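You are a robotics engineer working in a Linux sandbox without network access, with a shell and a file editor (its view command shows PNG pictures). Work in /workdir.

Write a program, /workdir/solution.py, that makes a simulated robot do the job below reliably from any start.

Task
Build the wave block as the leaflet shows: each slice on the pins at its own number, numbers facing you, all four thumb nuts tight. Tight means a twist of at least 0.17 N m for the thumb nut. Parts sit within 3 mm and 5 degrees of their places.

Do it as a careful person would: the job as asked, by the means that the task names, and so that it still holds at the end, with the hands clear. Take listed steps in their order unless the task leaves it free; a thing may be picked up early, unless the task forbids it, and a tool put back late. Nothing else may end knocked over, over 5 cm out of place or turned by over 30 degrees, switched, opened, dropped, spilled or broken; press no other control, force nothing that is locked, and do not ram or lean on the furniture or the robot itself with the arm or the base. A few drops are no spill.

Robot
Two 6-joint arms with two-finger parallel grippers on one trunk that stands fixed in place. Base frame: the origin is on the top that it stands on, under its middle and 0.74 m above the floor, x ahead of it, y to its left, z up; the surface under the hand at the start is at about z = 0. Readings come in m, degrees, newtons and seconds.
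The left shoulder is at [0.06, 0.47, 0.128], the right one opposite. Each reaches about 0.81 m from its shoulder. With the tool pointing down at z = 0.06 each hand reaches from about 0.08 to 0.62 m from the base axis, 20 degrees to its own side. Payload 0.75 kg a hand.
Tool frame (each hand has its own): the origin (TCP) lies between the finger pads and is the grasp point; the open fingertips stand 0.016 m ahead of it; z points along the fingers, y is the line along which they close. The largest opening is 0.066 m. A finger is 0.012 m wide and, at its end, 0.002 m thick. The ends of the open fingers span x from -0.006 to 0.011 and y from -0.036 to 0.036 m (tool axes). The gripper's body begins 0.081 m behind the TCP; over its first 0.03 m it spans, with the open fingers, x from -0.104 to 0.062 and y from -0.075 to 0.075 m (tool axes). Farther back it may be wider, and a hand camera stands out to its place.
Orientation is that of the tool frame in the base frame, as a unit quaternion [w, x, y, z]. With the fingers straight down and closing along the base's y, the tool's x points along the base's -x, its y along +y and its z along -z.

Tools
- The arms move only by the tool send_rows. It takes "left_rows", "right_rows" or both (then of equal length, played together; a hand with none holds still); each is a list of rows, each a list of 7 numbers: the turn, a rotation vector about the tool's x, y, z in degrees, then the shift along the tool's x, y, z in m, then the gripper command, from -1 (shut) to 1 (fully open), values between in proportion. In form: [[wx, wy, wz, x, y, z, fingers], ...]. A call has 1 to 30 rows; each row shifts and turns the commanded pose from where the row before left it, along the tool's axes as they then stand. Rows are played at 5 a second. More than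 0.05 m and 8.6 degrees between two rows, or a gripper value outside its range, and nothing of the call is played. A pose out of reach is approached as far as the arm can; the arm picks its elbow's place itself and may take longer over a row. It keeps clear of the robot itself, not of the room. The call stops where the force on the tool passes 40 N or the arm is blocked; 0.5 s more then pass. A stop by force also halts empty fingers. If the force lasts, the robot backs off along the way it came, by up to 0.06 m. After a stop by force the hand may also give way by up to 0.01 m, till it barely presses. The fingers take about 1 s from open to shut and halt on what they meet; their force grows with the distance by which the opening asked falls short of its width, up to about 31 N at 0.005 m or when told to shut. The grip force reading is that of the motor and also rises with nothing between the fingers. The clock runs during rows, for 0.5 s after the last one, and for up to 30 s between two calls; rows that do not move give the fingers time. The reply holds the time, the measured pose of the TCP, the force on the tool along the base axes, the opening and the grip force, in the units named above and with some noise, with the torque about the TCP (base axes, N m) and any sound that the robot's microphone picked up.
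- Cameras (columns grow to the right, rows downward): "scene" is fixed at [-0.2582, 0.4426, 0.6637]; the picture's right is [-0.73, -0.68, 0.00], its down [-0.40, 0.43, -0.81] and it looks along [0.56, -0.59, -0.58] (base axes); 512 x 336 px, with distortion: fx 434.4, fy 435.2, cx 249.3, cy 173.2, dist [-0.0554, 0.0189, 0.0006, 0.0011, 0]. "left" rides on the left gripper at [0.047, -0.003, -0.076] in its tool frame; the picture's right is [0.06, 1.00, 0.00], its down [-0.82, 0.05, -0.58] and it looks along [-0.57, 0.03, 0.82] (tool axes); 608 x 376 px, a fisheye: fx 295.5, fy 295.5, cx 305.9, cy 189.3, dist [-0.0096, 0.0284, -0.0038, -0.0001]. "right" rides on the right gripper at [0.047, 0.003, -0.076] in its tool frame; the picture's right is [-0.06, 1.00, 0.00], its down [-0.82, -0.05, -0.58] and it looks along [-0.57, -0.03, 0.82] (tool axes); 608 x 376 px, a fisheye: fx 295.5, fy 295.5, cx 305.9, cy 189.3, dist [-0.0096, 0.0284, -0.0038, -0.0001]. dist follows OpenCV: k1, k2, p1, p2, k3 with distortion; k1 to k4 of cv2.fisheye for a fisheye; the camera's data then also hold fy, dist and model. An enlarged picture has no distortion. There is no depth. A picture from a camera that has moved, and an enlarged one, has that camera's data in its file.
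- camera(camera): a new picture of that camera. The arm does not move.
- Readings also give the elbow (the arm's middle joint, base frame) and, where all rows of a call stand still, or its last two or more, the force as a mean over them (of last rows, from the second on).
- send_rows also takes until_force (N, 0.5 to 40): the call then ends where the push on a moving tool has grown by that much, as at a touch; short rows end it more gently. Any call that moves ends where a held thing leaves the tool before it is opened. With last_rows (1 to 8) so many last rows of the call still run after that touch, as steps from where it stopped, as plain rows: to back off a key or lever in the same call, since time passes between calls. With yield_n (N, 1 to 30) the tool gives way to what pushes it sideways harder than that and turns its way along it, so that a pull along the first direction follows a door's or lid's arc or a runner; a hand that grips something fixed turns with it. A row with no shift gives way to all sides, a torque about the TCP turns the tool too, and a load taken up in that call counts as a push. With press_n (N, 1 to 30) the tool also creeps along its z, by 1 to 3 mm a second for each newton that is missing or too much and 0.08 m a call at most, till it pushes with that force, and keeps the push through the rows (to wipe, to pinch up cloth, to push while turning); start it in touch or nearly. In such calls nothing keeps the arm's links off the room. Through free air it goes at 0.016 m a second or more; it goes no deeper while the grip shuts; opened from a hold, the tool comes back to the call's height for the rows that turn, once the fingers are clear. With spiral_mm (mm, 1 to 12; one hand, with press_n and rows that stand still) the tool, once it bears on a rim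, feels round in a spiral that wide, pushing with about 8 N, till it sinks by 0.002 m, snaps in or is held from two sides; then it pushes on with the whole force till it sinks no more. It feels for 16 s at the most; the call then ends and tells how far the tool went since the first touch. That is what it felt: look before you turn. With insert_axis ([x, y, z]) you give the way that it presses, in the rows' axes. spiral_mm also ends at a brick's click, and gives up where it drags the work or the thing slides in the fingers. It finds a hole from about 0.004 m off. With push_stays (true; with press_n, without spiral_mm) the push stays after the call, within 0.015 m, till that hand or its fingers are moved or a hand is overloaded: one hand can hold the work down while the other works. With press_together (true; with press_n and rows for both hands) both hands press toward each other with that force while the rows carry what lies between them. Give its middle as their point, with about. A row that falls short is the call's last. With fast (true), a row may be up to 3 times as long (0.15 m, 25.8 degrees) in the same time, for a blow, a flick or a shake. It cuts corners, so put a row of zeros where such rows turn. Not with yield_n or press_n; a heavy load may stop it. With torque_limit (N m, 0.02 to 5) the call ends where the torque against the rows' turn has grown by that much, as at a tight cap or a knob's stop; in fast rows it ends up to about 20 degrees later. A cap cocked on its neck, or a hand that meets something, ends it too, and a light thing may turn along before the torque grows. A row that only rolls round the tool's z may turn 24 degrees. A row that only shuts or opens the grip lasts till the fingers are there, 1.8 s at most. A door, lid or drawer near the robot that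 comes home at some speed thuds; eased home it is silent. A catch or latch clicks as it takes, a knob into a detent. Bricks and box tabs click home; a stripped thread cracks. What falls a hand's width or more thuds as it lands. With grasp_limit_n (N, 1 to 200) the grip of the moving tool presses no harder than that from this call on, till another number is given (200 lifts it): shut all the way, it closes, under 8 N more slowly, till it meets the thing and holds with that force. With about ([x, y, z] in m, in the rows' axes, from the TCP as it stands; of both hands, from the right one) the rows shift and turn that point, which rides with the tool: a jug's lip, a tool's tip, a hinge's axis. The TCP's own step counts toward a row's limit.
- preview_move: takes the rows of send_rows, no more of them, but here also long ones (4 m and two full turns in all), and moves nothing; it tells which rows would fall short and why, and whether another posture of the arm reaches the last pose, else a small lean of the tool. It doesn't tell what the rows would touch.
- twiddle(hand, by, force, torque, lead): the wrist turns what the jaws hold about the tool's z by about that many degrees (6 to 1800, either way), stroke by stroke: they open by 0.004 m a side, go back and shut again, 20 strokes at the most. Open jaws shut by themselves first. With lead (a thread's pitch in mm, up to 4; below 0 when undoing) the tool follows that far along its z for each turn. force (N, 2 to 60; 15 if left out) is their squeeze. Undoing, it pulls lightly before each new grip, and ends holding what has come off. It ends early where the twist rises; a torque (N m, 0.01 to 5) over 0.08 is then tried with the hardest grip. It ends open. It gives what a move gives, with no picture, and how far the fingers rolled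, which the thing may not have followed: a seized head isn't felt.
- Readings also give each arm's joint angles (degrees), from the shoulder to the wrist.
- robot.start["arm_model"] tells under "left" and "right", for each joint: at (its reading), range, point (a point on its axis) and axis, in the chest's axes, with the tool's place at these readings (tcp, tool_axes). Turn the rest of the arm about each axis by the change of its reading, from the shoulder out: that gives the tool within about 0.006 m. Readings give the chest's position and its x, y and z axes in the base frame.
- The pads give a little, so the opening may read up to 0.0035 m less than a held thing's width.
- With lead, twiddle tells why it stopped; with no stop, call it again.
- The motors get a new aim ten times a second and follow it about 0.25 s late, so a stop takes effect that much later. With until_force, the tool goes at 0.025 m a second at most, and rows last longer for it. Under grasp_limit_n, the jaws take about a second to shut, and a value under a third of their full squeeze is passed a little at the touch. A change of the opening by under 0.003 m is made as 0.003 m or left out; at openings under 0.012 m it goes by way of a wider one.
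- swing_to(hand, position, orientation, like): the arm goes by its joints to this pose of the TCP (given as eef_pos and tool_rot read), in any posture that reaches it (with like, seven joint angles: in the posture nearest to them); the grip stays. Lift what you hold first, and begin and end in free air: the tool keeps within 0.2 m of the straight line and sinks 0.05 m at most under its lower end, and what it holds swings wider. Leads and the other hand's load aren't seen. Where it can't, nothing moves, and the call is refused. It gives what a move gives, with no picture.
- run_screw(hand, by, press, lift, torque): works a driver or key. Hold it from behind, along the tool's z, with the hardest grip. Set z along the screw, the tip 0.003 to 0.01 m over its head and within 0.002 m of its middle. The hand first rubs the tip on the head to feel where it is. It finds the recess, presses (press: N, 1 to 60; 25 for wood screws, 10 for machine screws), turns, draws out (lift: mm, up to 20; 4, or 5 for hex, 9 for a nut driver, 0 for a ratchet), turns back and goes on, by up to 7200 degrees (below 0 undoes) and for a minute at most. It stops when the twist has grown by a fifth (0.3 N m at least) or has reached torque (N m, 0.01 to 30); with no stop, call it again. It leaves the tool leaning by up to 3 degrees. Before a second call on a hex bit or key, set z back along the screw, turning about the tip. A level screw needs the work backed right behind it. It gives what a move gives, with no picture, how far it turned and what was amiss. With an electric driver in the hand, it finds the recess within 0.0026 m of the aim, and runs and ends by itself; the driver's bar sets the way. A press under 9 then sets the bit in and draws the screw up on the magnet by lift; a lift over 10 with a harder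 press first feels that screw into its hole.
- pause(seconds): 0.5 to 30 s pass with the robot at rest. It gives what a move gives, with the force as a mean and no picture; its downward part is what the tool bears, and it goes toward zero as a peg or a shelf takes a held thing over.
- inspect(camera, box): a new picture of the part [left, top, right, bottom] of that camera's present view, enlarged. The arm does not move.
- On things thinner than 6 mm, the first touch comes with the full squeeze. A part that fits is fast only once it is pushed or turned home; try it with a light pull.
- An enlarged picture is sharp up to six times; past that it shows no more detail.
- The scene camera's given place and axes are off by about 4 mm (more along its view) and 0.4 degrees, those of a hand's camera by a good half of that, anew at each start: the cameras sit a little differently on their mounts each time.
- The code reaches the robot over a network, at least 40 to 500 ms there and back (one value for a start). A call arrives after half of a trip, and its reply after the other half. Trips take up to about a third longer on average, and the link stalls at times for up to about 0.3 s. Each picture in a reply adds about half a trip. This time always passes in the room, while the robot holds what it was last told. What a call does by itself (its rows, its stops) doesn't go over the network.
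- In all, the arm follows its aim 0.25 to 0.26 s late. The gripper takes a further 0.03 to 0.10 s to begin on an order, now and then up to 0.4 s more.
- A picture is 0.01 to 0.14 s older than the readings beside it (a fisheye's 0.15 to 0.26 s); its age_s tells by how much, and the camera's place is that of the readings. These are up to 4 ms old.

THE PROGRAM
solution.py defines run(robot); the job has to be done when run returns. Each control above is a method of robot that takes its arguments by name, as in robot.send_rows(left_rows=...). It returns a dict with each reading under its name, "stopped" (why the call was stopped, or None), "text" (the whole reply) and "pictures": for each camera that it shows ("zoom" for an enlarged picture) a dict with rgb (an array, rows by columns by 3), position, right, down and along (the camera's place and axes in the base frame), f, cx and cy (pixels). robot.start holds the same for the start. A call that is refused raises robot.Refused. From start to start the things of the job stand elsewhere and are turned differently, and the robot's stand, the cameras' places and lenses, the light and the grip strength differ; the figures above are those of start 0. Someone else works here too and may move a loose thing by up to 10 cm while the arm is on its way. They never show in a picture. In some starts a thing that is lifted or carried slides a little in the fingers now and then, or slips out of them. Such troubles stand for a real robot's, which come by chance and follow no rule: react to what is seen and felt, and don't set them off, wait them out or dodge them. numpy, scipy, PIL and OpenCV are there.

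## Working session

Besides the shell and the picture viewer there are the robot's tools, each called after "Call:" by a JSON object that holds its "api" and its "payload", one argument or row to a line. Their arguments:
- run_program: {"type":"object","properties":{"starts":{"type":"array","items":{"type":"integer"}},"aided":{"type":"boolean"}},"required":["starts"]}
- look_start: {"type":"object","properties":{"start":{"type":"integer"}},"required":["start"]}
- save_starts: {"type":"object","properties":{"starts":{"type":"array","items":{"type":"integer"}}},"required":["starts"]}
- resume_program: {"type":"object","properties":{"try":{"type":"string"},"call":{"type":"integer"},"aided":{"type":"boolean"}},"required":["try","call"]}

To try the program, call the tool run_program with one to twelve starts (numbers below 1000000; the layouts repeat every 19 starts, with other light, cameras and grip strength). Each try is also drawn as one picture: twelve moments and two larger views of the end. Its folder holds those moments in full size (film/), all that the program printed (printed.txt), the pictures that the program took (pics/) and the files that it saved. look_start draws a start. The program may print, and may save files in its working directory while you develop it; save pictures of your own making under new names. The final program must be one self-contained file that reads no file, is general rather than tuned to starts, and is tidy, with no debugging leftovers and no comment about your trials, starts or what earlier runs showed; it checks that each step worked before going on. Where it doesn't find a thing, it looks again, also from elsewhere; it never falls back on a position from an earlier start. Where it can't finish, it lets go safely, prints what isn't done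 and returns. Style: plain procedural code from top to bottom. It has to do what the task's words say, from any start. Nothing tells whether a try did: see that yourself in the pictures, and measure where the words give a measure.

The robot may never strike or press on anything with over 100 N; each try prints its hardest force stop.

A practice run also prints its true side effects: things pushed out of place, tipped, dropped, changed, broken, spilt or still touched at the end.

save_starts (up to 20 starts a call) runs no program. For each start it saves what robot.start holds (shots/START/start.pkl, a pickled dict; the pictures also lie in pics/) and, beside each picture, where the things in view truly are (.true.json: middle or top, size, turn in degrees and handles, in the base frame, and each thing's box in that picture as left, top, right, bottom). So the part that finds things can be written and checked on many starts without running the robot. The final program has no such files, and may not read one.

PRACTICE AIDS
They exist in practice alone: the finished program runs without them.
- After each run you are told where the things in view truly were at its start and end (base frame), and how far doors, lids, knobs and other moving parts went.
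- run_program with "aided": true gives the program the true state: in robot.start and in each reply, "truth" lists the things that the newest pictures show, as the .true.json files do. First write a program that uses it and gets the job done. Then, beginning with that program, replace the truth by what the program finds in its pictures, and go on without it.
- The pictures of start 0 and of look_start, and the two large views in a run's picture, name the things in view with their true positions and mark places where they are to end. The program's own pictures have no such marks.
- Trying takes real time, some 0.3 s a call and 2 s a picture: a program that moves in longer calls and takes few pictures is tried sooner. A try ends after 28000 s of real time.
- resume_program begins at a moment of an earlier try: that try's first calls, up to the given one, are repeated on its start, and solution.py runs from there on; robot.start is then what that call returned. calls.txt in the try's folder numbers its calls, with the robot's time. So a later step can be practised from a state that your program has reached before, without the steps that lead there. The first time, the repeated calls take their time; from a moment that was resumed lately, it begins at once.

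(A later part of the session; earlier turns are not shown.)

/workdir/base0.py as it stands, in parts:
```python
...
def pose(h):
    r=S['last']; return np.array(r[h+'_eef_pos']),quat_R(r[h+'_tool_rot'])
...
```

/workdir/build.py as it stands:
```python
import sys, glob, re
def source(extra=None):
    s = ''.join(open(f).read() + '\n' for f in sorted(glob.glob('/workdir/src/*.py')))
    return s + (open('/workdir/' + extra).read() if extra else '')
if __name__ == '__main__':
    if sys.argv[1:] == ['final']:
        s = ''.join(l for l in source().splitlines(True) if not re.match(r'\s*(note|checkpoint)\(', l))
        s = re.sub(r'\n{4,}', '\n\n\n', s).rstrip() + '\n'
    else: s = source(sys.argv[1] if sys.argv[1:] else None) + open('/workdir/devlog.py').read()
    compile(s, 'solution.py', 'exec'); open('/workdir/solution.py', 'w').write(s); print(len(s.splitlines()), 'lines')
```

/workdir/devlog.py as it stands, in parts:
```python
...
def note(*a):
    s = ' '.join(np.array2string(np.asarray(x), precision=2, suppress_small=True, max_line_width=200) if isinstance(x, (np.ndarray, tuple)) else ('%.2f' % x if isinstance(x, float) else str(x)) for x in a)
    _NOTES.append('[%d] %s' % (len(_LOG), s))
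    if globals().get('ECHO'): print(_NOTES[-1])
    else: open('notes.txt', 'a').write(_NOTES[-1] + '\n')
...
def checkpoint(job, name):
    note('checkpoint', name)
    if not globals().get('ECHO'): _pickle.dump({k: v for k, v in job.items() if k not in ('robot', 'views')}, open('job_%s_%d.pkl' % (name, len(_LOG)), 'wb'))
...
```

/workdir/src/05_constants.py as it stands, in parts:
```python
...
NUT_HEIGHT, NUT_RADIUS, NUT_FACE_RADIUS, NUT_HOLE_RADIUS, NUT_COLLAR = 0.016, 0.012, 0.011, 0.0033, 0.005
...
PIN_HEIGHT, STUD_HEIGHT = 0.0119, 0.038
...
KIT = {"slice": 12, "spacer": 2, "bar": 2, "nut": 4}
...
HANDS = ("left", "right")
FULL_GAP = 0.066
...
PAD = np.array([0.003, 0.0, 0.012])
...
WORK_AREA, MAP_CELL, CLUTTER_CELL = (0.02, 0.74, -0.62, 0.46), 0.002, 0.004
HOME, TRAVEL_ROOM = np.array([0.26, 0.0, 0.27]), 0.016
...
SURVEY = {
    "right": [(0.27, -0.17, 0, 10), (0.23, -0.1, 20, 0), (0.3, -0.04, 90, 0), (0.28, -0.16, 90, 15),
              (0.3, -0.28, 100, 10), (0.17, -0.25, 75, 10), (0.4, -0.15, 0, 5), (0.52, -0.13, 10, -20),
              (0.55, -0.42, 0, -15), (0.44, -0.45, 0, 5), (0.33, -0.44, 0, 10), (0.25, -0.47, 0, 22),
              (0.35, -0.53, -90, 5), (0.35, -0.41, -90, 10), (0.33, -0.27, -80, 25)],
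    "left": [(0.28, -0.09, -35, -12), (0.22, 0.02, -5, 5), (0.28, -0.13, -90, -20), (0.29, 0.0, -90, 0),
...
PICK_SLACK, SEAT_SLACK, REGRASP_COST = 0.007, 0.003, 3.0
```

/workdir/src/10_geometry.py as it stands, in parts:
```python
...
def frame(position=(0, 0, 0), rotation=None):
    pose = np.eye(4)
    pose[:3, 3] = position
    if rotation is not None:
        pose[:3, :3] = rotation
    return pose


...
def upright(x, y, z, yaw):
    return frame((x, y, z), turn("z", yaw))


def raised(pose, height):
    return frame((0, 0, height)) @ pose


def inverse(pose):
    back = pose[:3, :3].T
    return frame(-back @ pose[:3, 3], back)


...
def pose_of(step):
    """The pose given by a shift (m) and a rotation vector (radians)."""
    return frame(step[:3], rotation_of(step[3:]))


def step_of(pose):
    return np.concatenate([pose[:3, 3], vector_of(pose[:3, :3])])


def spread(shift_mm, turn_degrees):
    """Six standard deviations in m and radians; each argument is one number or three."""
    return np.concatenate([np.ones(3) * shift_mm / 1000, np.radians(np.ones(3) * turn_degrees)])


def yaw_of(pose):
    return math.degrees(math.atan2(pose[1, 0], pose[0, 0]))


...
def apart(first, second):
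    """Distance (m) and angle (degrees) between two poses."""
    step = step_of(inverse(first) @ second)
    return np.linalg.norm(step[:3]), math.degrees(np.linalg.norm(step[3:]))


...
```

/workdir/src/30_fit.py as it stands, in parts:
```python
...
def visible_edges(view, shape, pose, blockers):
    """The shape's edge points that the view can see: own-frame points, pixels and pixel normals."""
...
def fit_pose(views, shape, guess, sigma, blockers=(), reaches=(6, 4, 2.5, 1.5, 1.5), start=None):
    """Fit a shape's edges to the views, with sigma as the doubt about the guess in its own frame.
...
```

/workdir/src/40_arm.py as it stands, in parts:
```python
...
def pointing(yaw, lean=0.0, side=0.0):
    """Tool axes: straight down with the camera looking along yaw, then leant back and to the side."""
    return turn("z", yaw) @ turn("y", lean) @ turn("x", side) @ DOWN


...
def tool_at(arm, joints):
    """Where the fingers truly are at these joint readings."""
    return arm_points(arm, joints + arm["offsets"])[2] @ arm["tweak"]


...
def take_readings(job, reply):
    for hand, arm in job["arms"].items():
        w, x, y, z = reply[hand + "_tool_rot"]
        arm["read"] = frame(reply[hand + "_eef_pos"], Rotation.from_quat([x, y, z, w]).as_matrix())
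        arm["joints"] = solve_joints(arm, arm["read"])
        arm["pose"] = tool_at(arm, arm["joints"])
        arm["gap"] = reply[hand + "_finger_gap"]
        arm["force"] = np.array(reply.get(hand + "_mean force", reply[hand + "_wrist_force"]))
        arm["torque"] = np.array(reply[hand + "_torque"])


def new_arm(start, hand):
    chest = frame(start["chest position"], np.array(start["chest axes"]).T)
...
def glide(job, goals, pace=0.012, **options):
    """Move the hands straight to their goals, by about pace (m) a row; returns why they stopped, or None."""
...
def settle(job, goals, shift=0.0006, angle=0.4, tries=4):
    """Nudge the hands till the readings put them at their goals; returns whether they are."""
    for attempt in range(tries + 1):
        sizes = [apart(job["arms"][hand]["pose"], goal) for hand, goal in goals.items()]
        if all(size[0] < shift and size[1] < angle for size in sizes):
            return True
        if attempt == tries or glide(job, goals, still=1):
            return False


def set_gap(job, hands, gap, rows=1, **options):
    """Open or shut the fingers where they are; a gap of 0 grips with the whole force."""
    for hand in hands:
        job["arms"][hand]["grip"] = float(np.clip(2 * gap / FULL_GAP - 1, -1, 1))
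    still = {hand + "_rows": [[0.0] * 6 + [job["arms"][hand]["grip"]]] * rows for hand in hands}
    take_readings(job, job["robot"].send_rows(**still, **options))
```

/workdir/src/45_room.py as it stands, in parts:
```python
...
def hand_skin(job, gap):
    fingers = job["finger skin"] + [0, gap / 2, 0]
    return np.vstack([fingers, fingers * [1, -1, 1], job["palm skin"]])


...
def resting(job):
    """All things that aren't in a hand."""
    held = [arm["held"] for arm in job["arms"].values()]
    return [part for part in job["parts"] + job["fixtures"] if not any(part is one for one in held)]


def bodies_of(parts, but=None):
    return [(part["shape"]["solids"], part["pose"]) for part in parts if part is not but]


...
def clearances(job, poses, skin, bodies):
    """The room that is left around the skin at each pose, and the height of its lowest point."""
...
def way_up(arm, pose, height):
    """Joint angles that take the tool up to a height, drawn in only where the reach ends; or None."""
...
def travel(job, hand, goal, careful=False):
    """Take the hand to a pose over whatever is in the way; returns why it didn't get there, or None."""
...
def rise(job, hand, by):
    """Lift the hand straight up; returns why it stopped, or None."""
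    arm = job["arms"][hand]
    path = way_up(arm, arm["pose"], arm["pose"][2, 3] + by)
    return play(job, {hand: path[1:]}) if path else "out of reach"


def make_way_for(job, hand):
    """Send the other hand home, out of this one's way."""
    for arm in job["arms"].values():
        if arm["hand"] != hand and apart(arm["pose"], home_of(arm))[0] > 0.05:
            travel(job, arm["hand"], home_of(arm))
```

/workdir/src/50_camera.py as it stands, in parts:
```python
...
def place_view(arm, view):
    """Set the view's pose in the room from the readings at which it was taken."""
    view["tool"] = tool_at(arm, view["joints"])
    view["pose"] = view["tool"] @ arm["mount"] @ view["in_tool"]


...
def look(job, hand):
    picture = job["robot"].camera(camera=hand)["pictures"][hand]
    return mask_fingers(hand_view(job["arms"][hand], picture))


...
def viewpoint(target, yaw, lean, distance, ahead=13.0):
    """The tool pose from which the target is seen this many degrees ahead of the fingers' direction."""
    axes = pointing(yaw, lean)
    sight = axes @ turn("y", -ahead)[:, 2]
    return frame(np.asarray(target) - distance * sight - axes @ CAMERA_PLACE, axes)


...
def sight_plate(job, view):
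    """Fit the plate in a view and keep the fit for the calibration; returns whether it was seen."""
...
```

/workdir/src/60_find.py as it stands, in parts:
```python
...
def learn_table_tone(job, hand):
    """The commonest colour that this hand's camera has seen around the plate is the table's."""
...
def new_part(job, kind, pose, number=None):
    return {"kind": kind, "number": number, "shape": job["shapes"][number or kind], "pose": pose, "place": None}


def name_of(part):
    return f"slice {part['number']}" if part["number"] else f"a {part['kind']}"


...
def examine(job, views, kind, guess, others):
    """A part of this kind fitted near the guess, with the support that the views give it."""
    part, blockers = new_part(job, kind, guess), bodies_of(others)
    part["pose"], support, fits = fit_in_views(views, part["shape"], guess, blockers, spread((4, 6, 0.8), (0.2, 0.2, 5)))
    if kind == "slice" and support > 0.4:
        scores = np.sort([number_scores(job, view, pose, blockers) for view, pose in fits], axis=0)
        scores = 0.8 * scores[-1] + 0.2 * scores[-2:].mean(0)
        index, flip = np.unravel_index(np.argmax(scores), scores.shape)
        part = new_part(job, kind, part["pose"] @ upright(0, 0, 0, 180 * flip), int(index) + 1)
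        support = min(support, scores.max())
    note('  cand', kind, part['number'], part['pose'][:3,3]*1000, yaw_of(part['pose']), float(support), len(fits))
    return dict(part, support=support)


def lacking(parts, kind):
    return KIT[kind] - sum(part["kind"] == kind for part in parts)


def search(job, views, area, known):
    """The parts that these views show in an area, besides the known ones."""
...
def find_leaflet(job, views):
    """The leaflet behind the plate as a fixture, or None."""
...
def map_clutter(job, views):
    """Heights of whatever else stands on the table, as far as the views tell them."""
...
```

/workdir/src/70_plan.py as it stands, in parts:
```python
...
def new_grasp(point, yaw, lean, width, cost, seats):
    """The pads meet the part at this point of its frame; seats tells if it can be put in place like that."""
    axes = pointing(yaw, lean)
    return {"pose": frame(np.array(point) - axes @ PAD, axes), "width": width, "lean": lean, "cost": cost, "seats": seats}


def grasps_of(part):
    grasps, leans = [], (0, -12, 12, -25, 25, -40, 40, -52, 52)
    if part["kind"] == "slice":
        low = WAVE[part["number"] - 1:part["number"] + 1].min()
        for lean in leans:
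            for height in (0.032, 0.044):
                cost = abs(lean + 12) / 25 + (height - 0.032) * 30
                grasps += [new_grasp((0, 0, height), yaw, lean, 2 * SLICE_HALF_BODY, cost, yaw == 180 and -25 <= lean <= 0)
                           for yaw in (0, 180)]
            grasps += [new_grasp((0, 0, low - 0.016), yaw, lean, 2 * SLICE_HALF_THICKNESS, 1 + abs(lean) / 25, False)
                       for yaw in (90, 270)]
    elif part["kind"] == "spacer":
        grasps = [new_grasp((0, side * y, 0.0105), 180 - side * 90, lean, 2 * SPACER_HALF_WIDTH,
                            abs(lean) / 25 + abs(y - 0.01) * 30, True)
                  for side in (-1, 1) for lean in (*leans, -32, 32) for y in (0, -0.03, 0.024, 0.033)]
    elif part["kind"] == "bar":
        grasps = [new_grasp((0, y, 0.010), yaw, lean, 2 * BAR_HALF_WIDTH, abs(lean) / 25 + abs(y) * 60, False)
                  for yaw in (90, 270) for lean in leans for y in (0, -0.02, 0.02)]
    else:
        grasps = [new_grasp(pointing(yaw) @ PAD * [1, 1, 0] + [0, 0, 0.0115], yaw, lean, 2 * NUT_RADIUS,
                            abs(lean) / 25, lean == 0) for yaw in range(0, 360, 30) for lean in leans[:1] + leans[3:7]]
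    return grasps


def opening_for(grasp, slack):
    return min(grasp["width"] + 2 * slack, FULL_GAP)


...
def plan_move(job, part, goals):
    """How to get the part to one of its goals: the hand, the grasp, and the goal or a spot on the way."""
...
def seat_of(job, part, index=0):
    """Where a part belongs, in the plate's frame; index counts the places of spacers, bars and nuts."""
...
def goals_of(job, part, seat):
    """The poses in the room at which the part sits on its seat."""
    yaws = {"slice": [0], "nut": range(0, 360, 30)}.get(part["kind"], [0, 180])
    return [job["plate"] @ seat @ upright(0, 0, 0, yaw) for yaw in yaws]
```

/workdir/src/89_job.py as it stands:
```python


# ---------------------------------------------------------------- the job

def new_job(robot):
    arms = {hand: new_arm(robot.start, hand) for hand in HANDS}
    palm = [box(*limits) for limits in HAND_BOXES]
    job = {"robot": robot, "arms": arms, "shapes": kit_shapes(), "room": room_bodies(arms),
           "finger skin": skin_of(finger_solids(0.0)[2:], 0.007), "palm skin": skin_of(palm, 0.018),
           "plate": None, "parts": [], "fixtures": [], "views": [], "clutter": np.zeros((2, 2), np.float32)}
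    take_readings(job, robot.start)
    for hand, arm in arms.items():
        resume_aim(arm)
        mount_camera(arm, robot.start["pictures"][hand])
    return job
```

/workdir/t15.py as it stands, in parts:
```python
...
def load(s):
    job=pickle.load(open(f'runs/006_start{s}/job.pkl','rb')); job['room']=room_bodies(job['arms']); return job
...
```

```bash
cd /workdir && python3 - <<'EOF'
p='/workdir/src/70_plan.py'; s=open(p).read()
s=s.replace('''        grasps = [new_grasp(pointing(yaw) @ PAD * [1, 1, 0] + [0, 0, 0.0115], yaw, lean, 2 * NUT_RADIUS,
                            abs(lean) / 25, lean == 0) for yaw in range(0, 360, 30) for lean in leans[:1] + leans[3:7]]
''','''        for yaw in range(0, 360, 30):
            grasps.append(new_grasp(pointing(yaw) @ PAD * [1, 1, 0] + [0, 0, 0.012], yaw, 0, 2 * NUT_RADIUS, 0.0, True))
            grasps += [new_grasp((0, 0, 0.012), yaw, lean, 2 * NUT_RADIUS, abs(lean) / 25, False) for lean in leans[3:7]]
''')
open(p,'w').write(s)
p='/workdir/src/40_arm.py'; s=open(p).read()
s=s.replace('''        arm["torque"] = np.array(reply[hand + "_torque"])
''','''        arm["torque"] = np.array(reply[hand + "_torque"])
        if arm["held"]:
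            arm["held"]["pose"] = arm["pose"] @ arm["hold"]
''')
s=s.replace('''        if all(size[0] < shift and size[1] < angle for size in sizes):
''','''        note('   settle', attempt, *[(job["arms"][hand]["pose"][:3,3]-goal[:3,3])*1000 for hand, goal in goals.items()], sizes[0][1])
        if all(size[0] < shift and size[1] < angle for size in sizes):
''')
open(p,'w').write(s)
EOF
cat > src/75_handle.py <<'EOF'


# ---------------------------------------------------------------- taking and setting down

def levelled(pose):
    return upright(*pose[:2, 3], 0, yaw_of(pose))


def lookout(job, arm, tool):
    """A clear pose behind a grasp from which the camera sees what the fingers will meet, or None."""
    skin, bodies = hand_skin(job, FULL_GAP), bodies_of(resting(job))
    for back in (0.06, 0.03, 0.0):
        for height in np.arange(0.06 - back, 0.2, 0.01):
            path = way_up(arm, tool @ frame((0, 0, -back)), tool[2, 3] - back * tool[2, 2] + height)
            if path and clearances(job, [tool_at(arm, path[-1])], skin, bodies)[0][0] > TRAVEL_ROOM + 0.001:
                return tool_at(arm, path[-1])
    return None


def refit(job, view, part):
    """Fit a loose part anew; returns whether it is seen where it was thought to be, or None if out of view."""
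    blockers = bodies_of(job["parts"] + job["fixtures"], part)
    guess = levelled(part["pose"])
    whole = len(visible_edges(dict(view, clear=np.ones_like(view["clear"])), part["shape"], guess, ())[0])
    fit = fit_pose([view], part["shape"], guess, spread((4, 4, 1), (0.2, 0.2, 3)), blockers, (9, 6, 4, 2.5, 1.5, 1.5))
    note('  refit', name_of(part), (fit['pose'][:3,3]-guess[:3,3])*1000, yaw_of(inverse(guess)@fit['pose']), fit['support'], fit['count'], whole)
    if fit["count"] < max(25, 0.35 * whole):
        return None
    if fit["support"] > 0.55:
        part["pose"] = fit["pose"]
    return fit["support"] > 0.55


def observe(job, view, focus):
    """Refit the loose parts around the focus; returns what the view says of the focus."""
    seen = refit(job, view, focus)
    for part in resting(job):
        if part["kind"] in KIT and part is not focus and part["place"] is None:
            if apart(part["pose"], focus["pose"])[0] < 0.12:
                refit(job, view, part)
    return seen


def is_holding(arm, width):
    return width - 0.006 < arm["gap"] < width + 0.002


def let_go(job, hand, gap):
    arm = job["arms"][hand]
    arm["held"] = None
    set_gap(job, [hand], gap)


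def pick(job, part, hand, grasp):
    """Look at the part, reach down and grip it; returns whether the hand holds it."""
    arm = job["arms"][hand]
    make_way_for(job, hand)
    arm["grip"] = 1.0
    above = lookout(job, arm, part["pose"] @ grasp["pose"])
    if above is None or travel(job, hand, above):
        return False
    if not observe(job, look(job, hand), part):
        return False
    gap = opening_for(grasp, PICK_SLACK)
    arm["grip"] = 2 * gap / FULL_GAP - 1
    goal = part["pose"] @ grasp["pose"]
    if travel(job, hand, goal, careful=True):
        return False
    settle(job, {hand: goal}, 0.001, 0.6, 3)
    set_gap(job, [hand], 0.0)
    note('gripped', name_of(part), arm['gap']*1000, grasp['width']*1000, (arm['pose'][:3,3]-goal[:3,3])*1000)
    if not is_holding(arm, grasp["width"]):
        set_gap(job, [hand], gap)
        return False
    hold = inverse(arm["pose"]) @ part["pose"]
    slip = step_of(hold @ grasp["pose"])
    arm["held"], arm["hold"] = part, pose_of(slip * [1, 0, 1, 0, 1, 0]) @ inverse(grasp["pose"])
    return True


def check_hold(job, hand, view):
    """Fit the held part in a view of its hand; returns whether it was seen."""
    arm = job["arms"][hand]
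    part, guess = arm["held"], view["tool"] @ arm["hold"]
    closing = np.abs(arm["hold"][1, :3])
    sigma = spread(2.0 - 1.2 * closing, 0.7 + 2.3 * closing)
    fit = fit_pose([view], part["shape"], guess, sigma, bodies_of(resting(job)), (9, 6, 4, 2.5, 1.5, 1.5))
    note('  hold', step_of(inverse(guess)@fit['pose'])/spread(1,1), fit['support'], fit['count'])
    if fit["support"] < 0.5:
        return False
    arm["hold"] = inverse(view["tool"]) @ fit["pose"]
    part["pose"] = arm["pose"] @ arm["hold"]
    return True


def put_down(job, hand, spot, grasp):
    """Set what the hand holds on the table; returns whether it got there."""
    arm = job["arms"][hand]
    part = arm["held"]
    if travel(job, hand, raised(spot, 0.012) @ inverse(arm["hold"])):
        return False
    check_hold(job, hand, look(job, hand))
    settle(job, {hand: raised(spot, 0.008) @ inverse(arm["hold"])}, 0.002, 0.8, 2)
    glide(job, {hand: raised(spot, -0.002) @ inverse(arm["hold"])}, 0.004, free=False)
    note('put', name_of(part), (part['pose'][:3,3]-spot[:3,3])*1000, arm['force'])
    let_go(job, hand, opening_for(grasp, PICK_SLACK))
    part["pose"] = levelled(part["pose"])
    return True


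def local_plate(job, view):
    """The plate's pose as this view shows it, which takes out the arm's errors at this place."""
    fit = fit_pose([view], job["shapes"]["plate"], job["plate"], spread((3, 3, 1.5), 0.3), bodies_of(job["parts"]))
    note('  plate', step_of(inverse(job['plate'])@fit['pose'])/spread(1,1), fit['support'], fit['count'])
    return fit["pose"] if fit["support"] > 0.45 else job["plate"]


def seat(job, hand, place, entry, grasp):
    """Put the held part on its pins or studs; place is its seat in the plate's frame."""
    arm = job["arms"][hand]
    part, plate = arm["held"], job["plate"]
    aside = frame((0.004 * (part["kind"] == "slice"), 0, entry + 0.007))
    if travel(job, hand, plate @ aside @ place @ inverse(arm["hold"]), careful=True):
        return False
    for attempt in range(3):
        view = look(job, hand)
        check_hold(job, hand, view)
        plate = local_plate(job, view)
        goal = plate @ place @ inverse(arm["hold"])
        note('  off', step_of(inverse(plate @ place) @ part['pose'])/spread(1,1))
        if attempt and apart(arm["pose"], raised(goal, entry + 0.003))[0] < 0.001:
            break
        settle(job, {hand: raised(goal, entry + 0.003)})
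    for height in (entry - 0.005, -0.002):
        stop = glide(job, {hand: raised(goal, height)}, 0.003, free=False, still=2)
        note('  down', stop, step_of(inverse(plate @ place) @ part['pose'])/spread(1,1), arm['force'], arm['torque'])
    let_go(job, hand, opening_for(grasp, SEAT_SLACK))
    note('  open', (arm['pose'][:3,3]-goal[:3,3])*1000, arm['gap']*1000)
    part["pose"], part["place"] = job["plate"] @ place, place
    rise(job, hand, 0.08)
    view = look(job, hand)
    plate = local_plate(job, view)
    fit = fit_pose([view], part["shape"], plate @ place, spread(2, 2), bodies_of(job["parts"], part))
    note('  seated', step_of(inverse(plate @ place) @ fit['pose'])/spread(1,1), fit['support'], fit['count'])
    return True
EOF
cat >> src/89_job.py <<'EOF'


def survey(job):
    """Look over the table with both hands, learn the arms' errors from the plate and find the parts."""
    for hand in ("right", "left"):
        make_way_for(job, hand)
        for x, y, yaw, lean in SURVEY[hand]:
            if not travel(job, hand, viewpoint((x, y, 0), yaw, lean, 0.31)):
                job["views"].append(look(job, hand))
                sight_plate(job, job["views"][-1])
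    for view in job["views"]:
        place_view(job["arms"][view["hand"]], view)
    for hand in HANDS:
        learn_table_tone(job, hand)
    leaflet = find_leaflet(job, job["views"])
    job["fixtures"] = [new_part(job, "plate", job["plate"])] + ([leaflet] if leaflet else [])
    job["parts"] = search(job, job["views"], WORK_AREA, [])
    map_clutter(job, job["views"])
    note('found', {k: KIT[k]-lacking(job['parts'],k) for k in KIT})
    checkpoint(job, 'survey')
EOF
cat >> devlog.py <<'EOF'
def load_job(robot, path):
    job = _pickle.load(open(path, 'rb')); job['robot'] = robot; job['views'] = []; take_readings(job, robot.start); return job
EOF
cat > x2.py <<'EOF'
def run(robot):
    job = new_job(robot)
    survey(job)
    for n in (1,2,3,4):
        part=[p for p in job['parts'] if p['number']==n][0]; place=seat_of(job,part)
        for k in range(4):
            plan=plan_move(job,part,goals_of(job,part,place))
            if not pick(job,part,plan['hand'],plan['grasp']): note('pick failed'); continue
            if plan['last']: seat(job,plan['hand'],place,PIN_HEIGHT,plan['grasp']); break
            put_down(job,plan['hand'],plan['goal'],plan['grasp'])
        checkpoint(job,'slice%d'%n)
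EOF
sed -i "s/^    note('  cand'.*$//" src/60_find.py && python3 - <<'EOF'
p='/workdir/src/60_find.py'; s=open(p).read()
s=s.replace("        support = min(support, scores.max())\n\n","        support = min(support, scores.max())\n"); open(p,'w').write(s)
EOF
python3 build.py x2.py
```

```text
1602 lines
```

Call:
{"api": "run_program", "payload": {
  "starts": [1]
}}

```text
start 1: the program ran to its end; ended at 220 s after 141 calls; force stops 0; side effects: none; picture: runs/007_start1/film.png
truly, at the start (base frame, m): contour slice middle [0.441, -0.373, 0.036], turned -99.0 degrees; contour slice middle [0.291, 0.213, 0.039], turned -116.0 degrees; contour slice middle [0.56, -0.417, 0.039], turned -89.0 degrees; contour slice middle [0.444, 0.19, 0.038], turned -91.0 degrees; contour slice middle [0.341, -0.34, 0.035], turned 96.0 degrees; contour slice middle [0.3, 0.113, 0.031], turned -83.0 degrees; contour slice middle [0.622, 0.116, 0.028], turned 30.0 degrees; contour slice middle [0.304, -0.436, 0.029], turned -97.0 degrees; contour slice middle [0.413, 0.15, 0.033], turned -90.0 degrees; contour slice middle [0.258, -0.512, 0.038], turned -95.0 degrees; contour slice middle [0.44, 0.094, 0.043], turned -90.0 degrees; contour slice middle [0.227, -0.371, 0.046], turned -97.0 degrees; spacer block middle [0.47, 0.019, 0.008], turned -28.0 degrees; clamp bar middle [0.399, -0.136, 0.008], turned -90.0 degrees; spacer block middle [0.475, -0.217, 0.008], turned 8.0 degrees; clamp bar middle [0.347, -0.102, 0.008], turned -87.0 degrees
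truly, at the end (base frame, m): contour slice middle [0.275, -0.041, 0.05], turned -90.0 degrees; contour slice middle [0.275, -0.059, 0.053], turned -90.0 degrees; contour slice middle [0.277, -0.078, 0.065], turned -90.0 degrees; contour slice middle [0.159, -0.022, 0.038], turned -120.0 degrees; contour slice middle [0.341, -0.34, 0.035], turned 96.0 degrees; contour slice middle [0.3, 0.113, 0.031], turned -83.0 degrees; contour slice middle [0.622, 0.116, 0.028], turned 30.0 degrees; contour slice middle [0.304, -0.436, 0.029], turned -97.0 degrees; contour slice middle [0.413, 0.15, 0.033], turned -90.0 degrees; contour slice middle [0.258, -0.512, 0.038], turned -95.0 degrees; contour slice middle [0.44, 0.094, 0.043], turned -90.0 degrees; contour slice middle [0.227, -0.371, 0.046], turned -97.0 degrees; spacer block middle [0.47, 0.019, 0.008], turned -28.0 degrees; clamp bar middle [0.399, -0.136, 0.008], turned -90.0 degrees; spacer block middle [0.475, -0.217, 0.008], turned 8.0 degrees; clamp bar middle [0.347, -0.102, 0.008], turned -87.0 degrees
calls 141 real 347 cpu 26
```

```bash
cd /workdir && cat runs/007_start1/notes.txt | cut -c1-170
```

```text
[56]   leaflet [ 0.53 -0.16] [ 0.53 -0.16] -88.93 0.59
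[56] found {'slice': 12, 'spacer': 2, 'bar': 2, 'nut': 4}
[56] checkpoint survey
[56] plan slice 1 right last cost 0.59 lean -12 width 44.00
[59]   refit slice 1 [-0.98  0.36 -1.47] -0.36 0.80 178 178
[59]   refit slice 5 [-0.94  1.48 -1.24] -0.05 0.80 136 200
[60]    settle 0 [-0.12 -0.39 -3.67] 0.31
[61]    settle 1 [-0.   -0.38 -1.17] 0.36
[62]    settle 0 [ 0.48 -0.28 -0.02] 0.47
[63] gripped slice 1 42.80 44.00 [ 0.4  -0.19 -0.51]
[64]    settle 0 [-0.51 -0.43 -0.32] 0.70
[66]   hold [-0.41 -0.    1.04 -0.16  0.32 -0.13] 0.79 108
[66]   plate [-0.17 -1.58  0.63 -0.11  0.15 -0.  ] 0.78 92
[66]   off [ 3.66  0.85 19.12 -0.33  0.39 -0.35]
[66]    settle 0 [ 1.14 -4.    4.21] 0.62
[67]    settle 1 [-1.4   0.09 -0.6 ] 0.33
[68]    settle 2 [0.06 0.8  0.17] 0.15
[69]    settle 3 [-0.12  0.41 -0.02] 0.22
[70]   hold [ 0.12  0.06  0.05  0.08  0.08 -0.02] 0.77 108
[70]   plate [-0.11 -1.31  0.87 -0.12  0.11  0.  ] 0.77 92
[70]   off [-0.35 -0.42 14.76  0.    0.1  -0.23]
[71]   down None [-0.51 -1.31  6.87  0.12  0.01  0.06] [0.14 1.75 2.77] [-0.1   0.11 -0.03]
[72]   down None [-0.39 -1.51  0.11  0.05  0.09  0.05] [-1.06 -0.27  9.43] [-0.25 -0.12 -0.13]
[73]   open [-1.43  0.91  0.33] 49.80
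[75]   plate [-0.08 -1.25  1.5   0.04  0.13 -0.1 ] 0.77 163
[75]   seated [-0.7   0.15 -0.27 -0.42  0.48  0.21] 0.72 177
[75] checkpoint slice1
[75] plan slice 2 left last cost 4.67 lean 0 width 44.00
[78]   refit slice 2 [ 0.49 -0.53 -0.57] 0.04 0.62 170 170
[78]   refit slice 6 [0. 0. 0.] -0.00 0.00 0 0
[79]    settle 0 [-0.77  0.7  -3.85] 0.66
[80]    settle 1 [ 0.61 -0.89  0.77] 0.24
[81]    settle 0 [ 0.52 -0.98  0.93] 0.27
[82]    settle 1 [ 0.02 -0.48  0.43] 0.32
[83] gripped slice 2 42.80 44.00 [-0.28 -0.19  0.53]
[84]    settle 0 [ 1.42  0.27 -5.2 ] 0.56
[85]    settle 1 [ 0.82  0.77 -4.2 ] 0.46
[86]    settle 2 [-0.99  0.39  4.2 ] 0.16
[87]    settle 3 [-0.29  0.39  3.6 ] 0.16
[88]    settle 4 [ 0.32 -0.62 -3.6 ] 0.25
[90]   hold [-1.44 -0.47  0.65 -0.12 -0.02 -0.04] 0.69 86
[90]   plate [ 1.42 -0.32  0.13  0.03  0.11  0.08] 0.76 99
[90]   off [ 0.51 -0.68 15.59 -0.31  0.19 -0.13]
[90]    settle 0 [-0.45 -0.68  0.69] 0.39
[91]    settle 1 [ 0.15  0.41 -4.31] 0.48
[92]    settle 2 [ 0.24  1.   -5.31] 0.61
[93]    settle 3 [-0.16 -1.77  1.3 ] 0.55
[94]    settle 4 [-0.35 -0.08  1.8 ] 0.15
[95]   hold [ 0.3   0.16 -0.08 -0.08 -0.16  0.12] 0.67 89
[95]   plate [ 1.82 -0.18  0.72  0.01  0.11  0.07] 0.77 95
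[95]   off [-0.02 -0.4  16.01 -0.14 -0.22  0.25]
[95]    settle 0 [-0.31  0.16  1.11] 0.36
[96]    settle 1 [ 0.19 -0.54  3.01] 0.31
[97]    settle 2 [ 1.08 -0.04  1.01] 0.20
[98]    settle 3 [-0.41  0.65 -1.2 ] 0.17
[99]    settle 4 [ 0.88 -0.44  1.11] 0.18
[100]   hold [ 0.13  0.07 -0.05 -0.09 -0.04 -0.03] 0.68 90
[100]   plate [1.92 0.01 0.81 0.03 0.11 0.06] 0.76 98
[100]   off [ 0.55  0.84 15.87 -0.   -0.19 -0.02]
[100]    settle 0 [ 0.84 -0.44  0.97] 0.19
[101]    settle 1 [ 0.13 -0.84  0.87] 0.25
[102]    settle 2 [-0.66  0.64 -1.53] 0.30
[103]    settle 3 [-0.86  0.05 -0.53] 0.10
[104]    settle 4 [-0.56 -0.44 -0.53] 0.19
[105]   down None [-1.36  0.25  6.46  0.    0.13 -0.02] [-2.75  7.71 -0.52] [-0.15 -0.08  0.01]
[106]   down None [-1.24  0.24 -1.24  0.    0.13 -0.02] [ 2.2  -3.82  6.35] [0.24 0.36 0.  ]
[107]   open [ 0.73  1.24 -1.13] 49.80
[109]   plate [ 1.27 -0.73  0.84  0.07  0.17 -0.04] 0.75 223
[109]   seated [-0.02 -0.09 -0.56 -0.32 -0.49  0.15] 0.59 169
[109] checkpoint slice2
[109] plan slice 3 right last cost 3.30 lean -12 width 44.00
[112]   refit slice 3 [ 0.88  2.57 -1.3 ] 3.42 0.74 179 178
[113]    settle 0 [ 0.12 -0.48 -2.05] 0.28
[114]    settle 1 [ 0.21 -0.3  -1.54] 0.34
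[115]    settle 0 [ 0.58 -0.76 -0.36] 0.23
[116]    settle 1 [ 0.07 -0.66 -0.86] 0.24
[117]    settle 2 [-0.31  0.14 -0.15] 0.22
[118] gripped slice 3 42.80 44.00 [1.08 0.51 1.16]
[119]    settle 0 [-0.33  0.05 -0.31] 0.45
[121]   hold [-0.28  0.27  1.12  0.23 -0.46 -0.22] 0.73 118
[121]   plate [-0.07 -1.3   0.63 -0.07  0.13 -0.  ] 0.80 95
[121]   off [ 1.99 -0.15 22.22  0.18  0.07 -0.43]
[121]    settle 0 [-0.26 -2.1   7.31] 0.47
[122]    settle 1 [-0.51  0.23  1.06] 0.25
[123]    settle 2 [-0.21  0.05  0.25] 0.17
[124]   hold [ 0.23 -0.05 -0.08  0.11 -0.15 -0.15] 0.71 118
[124]   plate [-0.3  -1.36  0.87 -0.14  0.08  0.03] 0.80 86
[124]   off [ 0.41 -0.33 14.89  0.03 -0.12 -0.1 ]
[125]   down None [-1.24  0.52 11.83  0.3   0.45 -0.06] [ 1.27 -1.13 13.18] [-0.25  0.41  0.09]
[126]   down None [-3.88  1.02 11.29  0.63  1.25 -0.2 ] [-1.86 -3.35 22.71] [-0.45  0.31  0.05]
[127]   open [ 0.46  3.3  11.49] 49.80
[129]   plate [-0.05 -0.82  1.79  0.09  0.24 -0.06] 0.71 133
[129]   seated [-0.39 -0.55 -0.11 -1.53  1.49  1.49] 0.25 173
[129] checkpoint slice3
[129] plan slice 4 left [ 0.16 -0.02] cost 6.79 lean -12 width 44.00
[132]   refit slice 4 [-0.35 -0.98 -0.12] 0.22 0.74 178 178
[132]   refit slice 11 [ 0.03 -1.7  -0.47] 0.81 0.80 143 183
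[132]   refit slice 9 [-0.02 -0.93 -0.6 ] 0.33 0.70 102 195
[133]    settle 0 [-0.02 -0.03 -0.42] 0.09
[134]    settle 0 [-0.64  0.07  0.6 ] 0.16
[135] gripped slice 4 42.80 44.00 [-0.54  0.07  0.4 ]
[137]   hold [-0.46 -0.47  0.07 -0.13  0.73 -0.03] 0.76 117
[137]    settle 0 [-0.42 -0.08  2.81] 0.84
[138]    settle 1 [-1.02  0.23 -1.2 ] 0.33
[139] put slice 4 [-0.26 -0.78 -0.01] [ 0.  -0.8  7.1]
[140] plan slice 4 right last cost 2.94 lean -12 width 44.00
[141] pick failed
[141] plan slice 4 right last cost 2.94 lean -12 width 44.00
[141] pick failed
[141] plan slice 4 right last cost 2.94 lean -12 width 44.00
[141] pick failed
[141] checkpoint slice4
```

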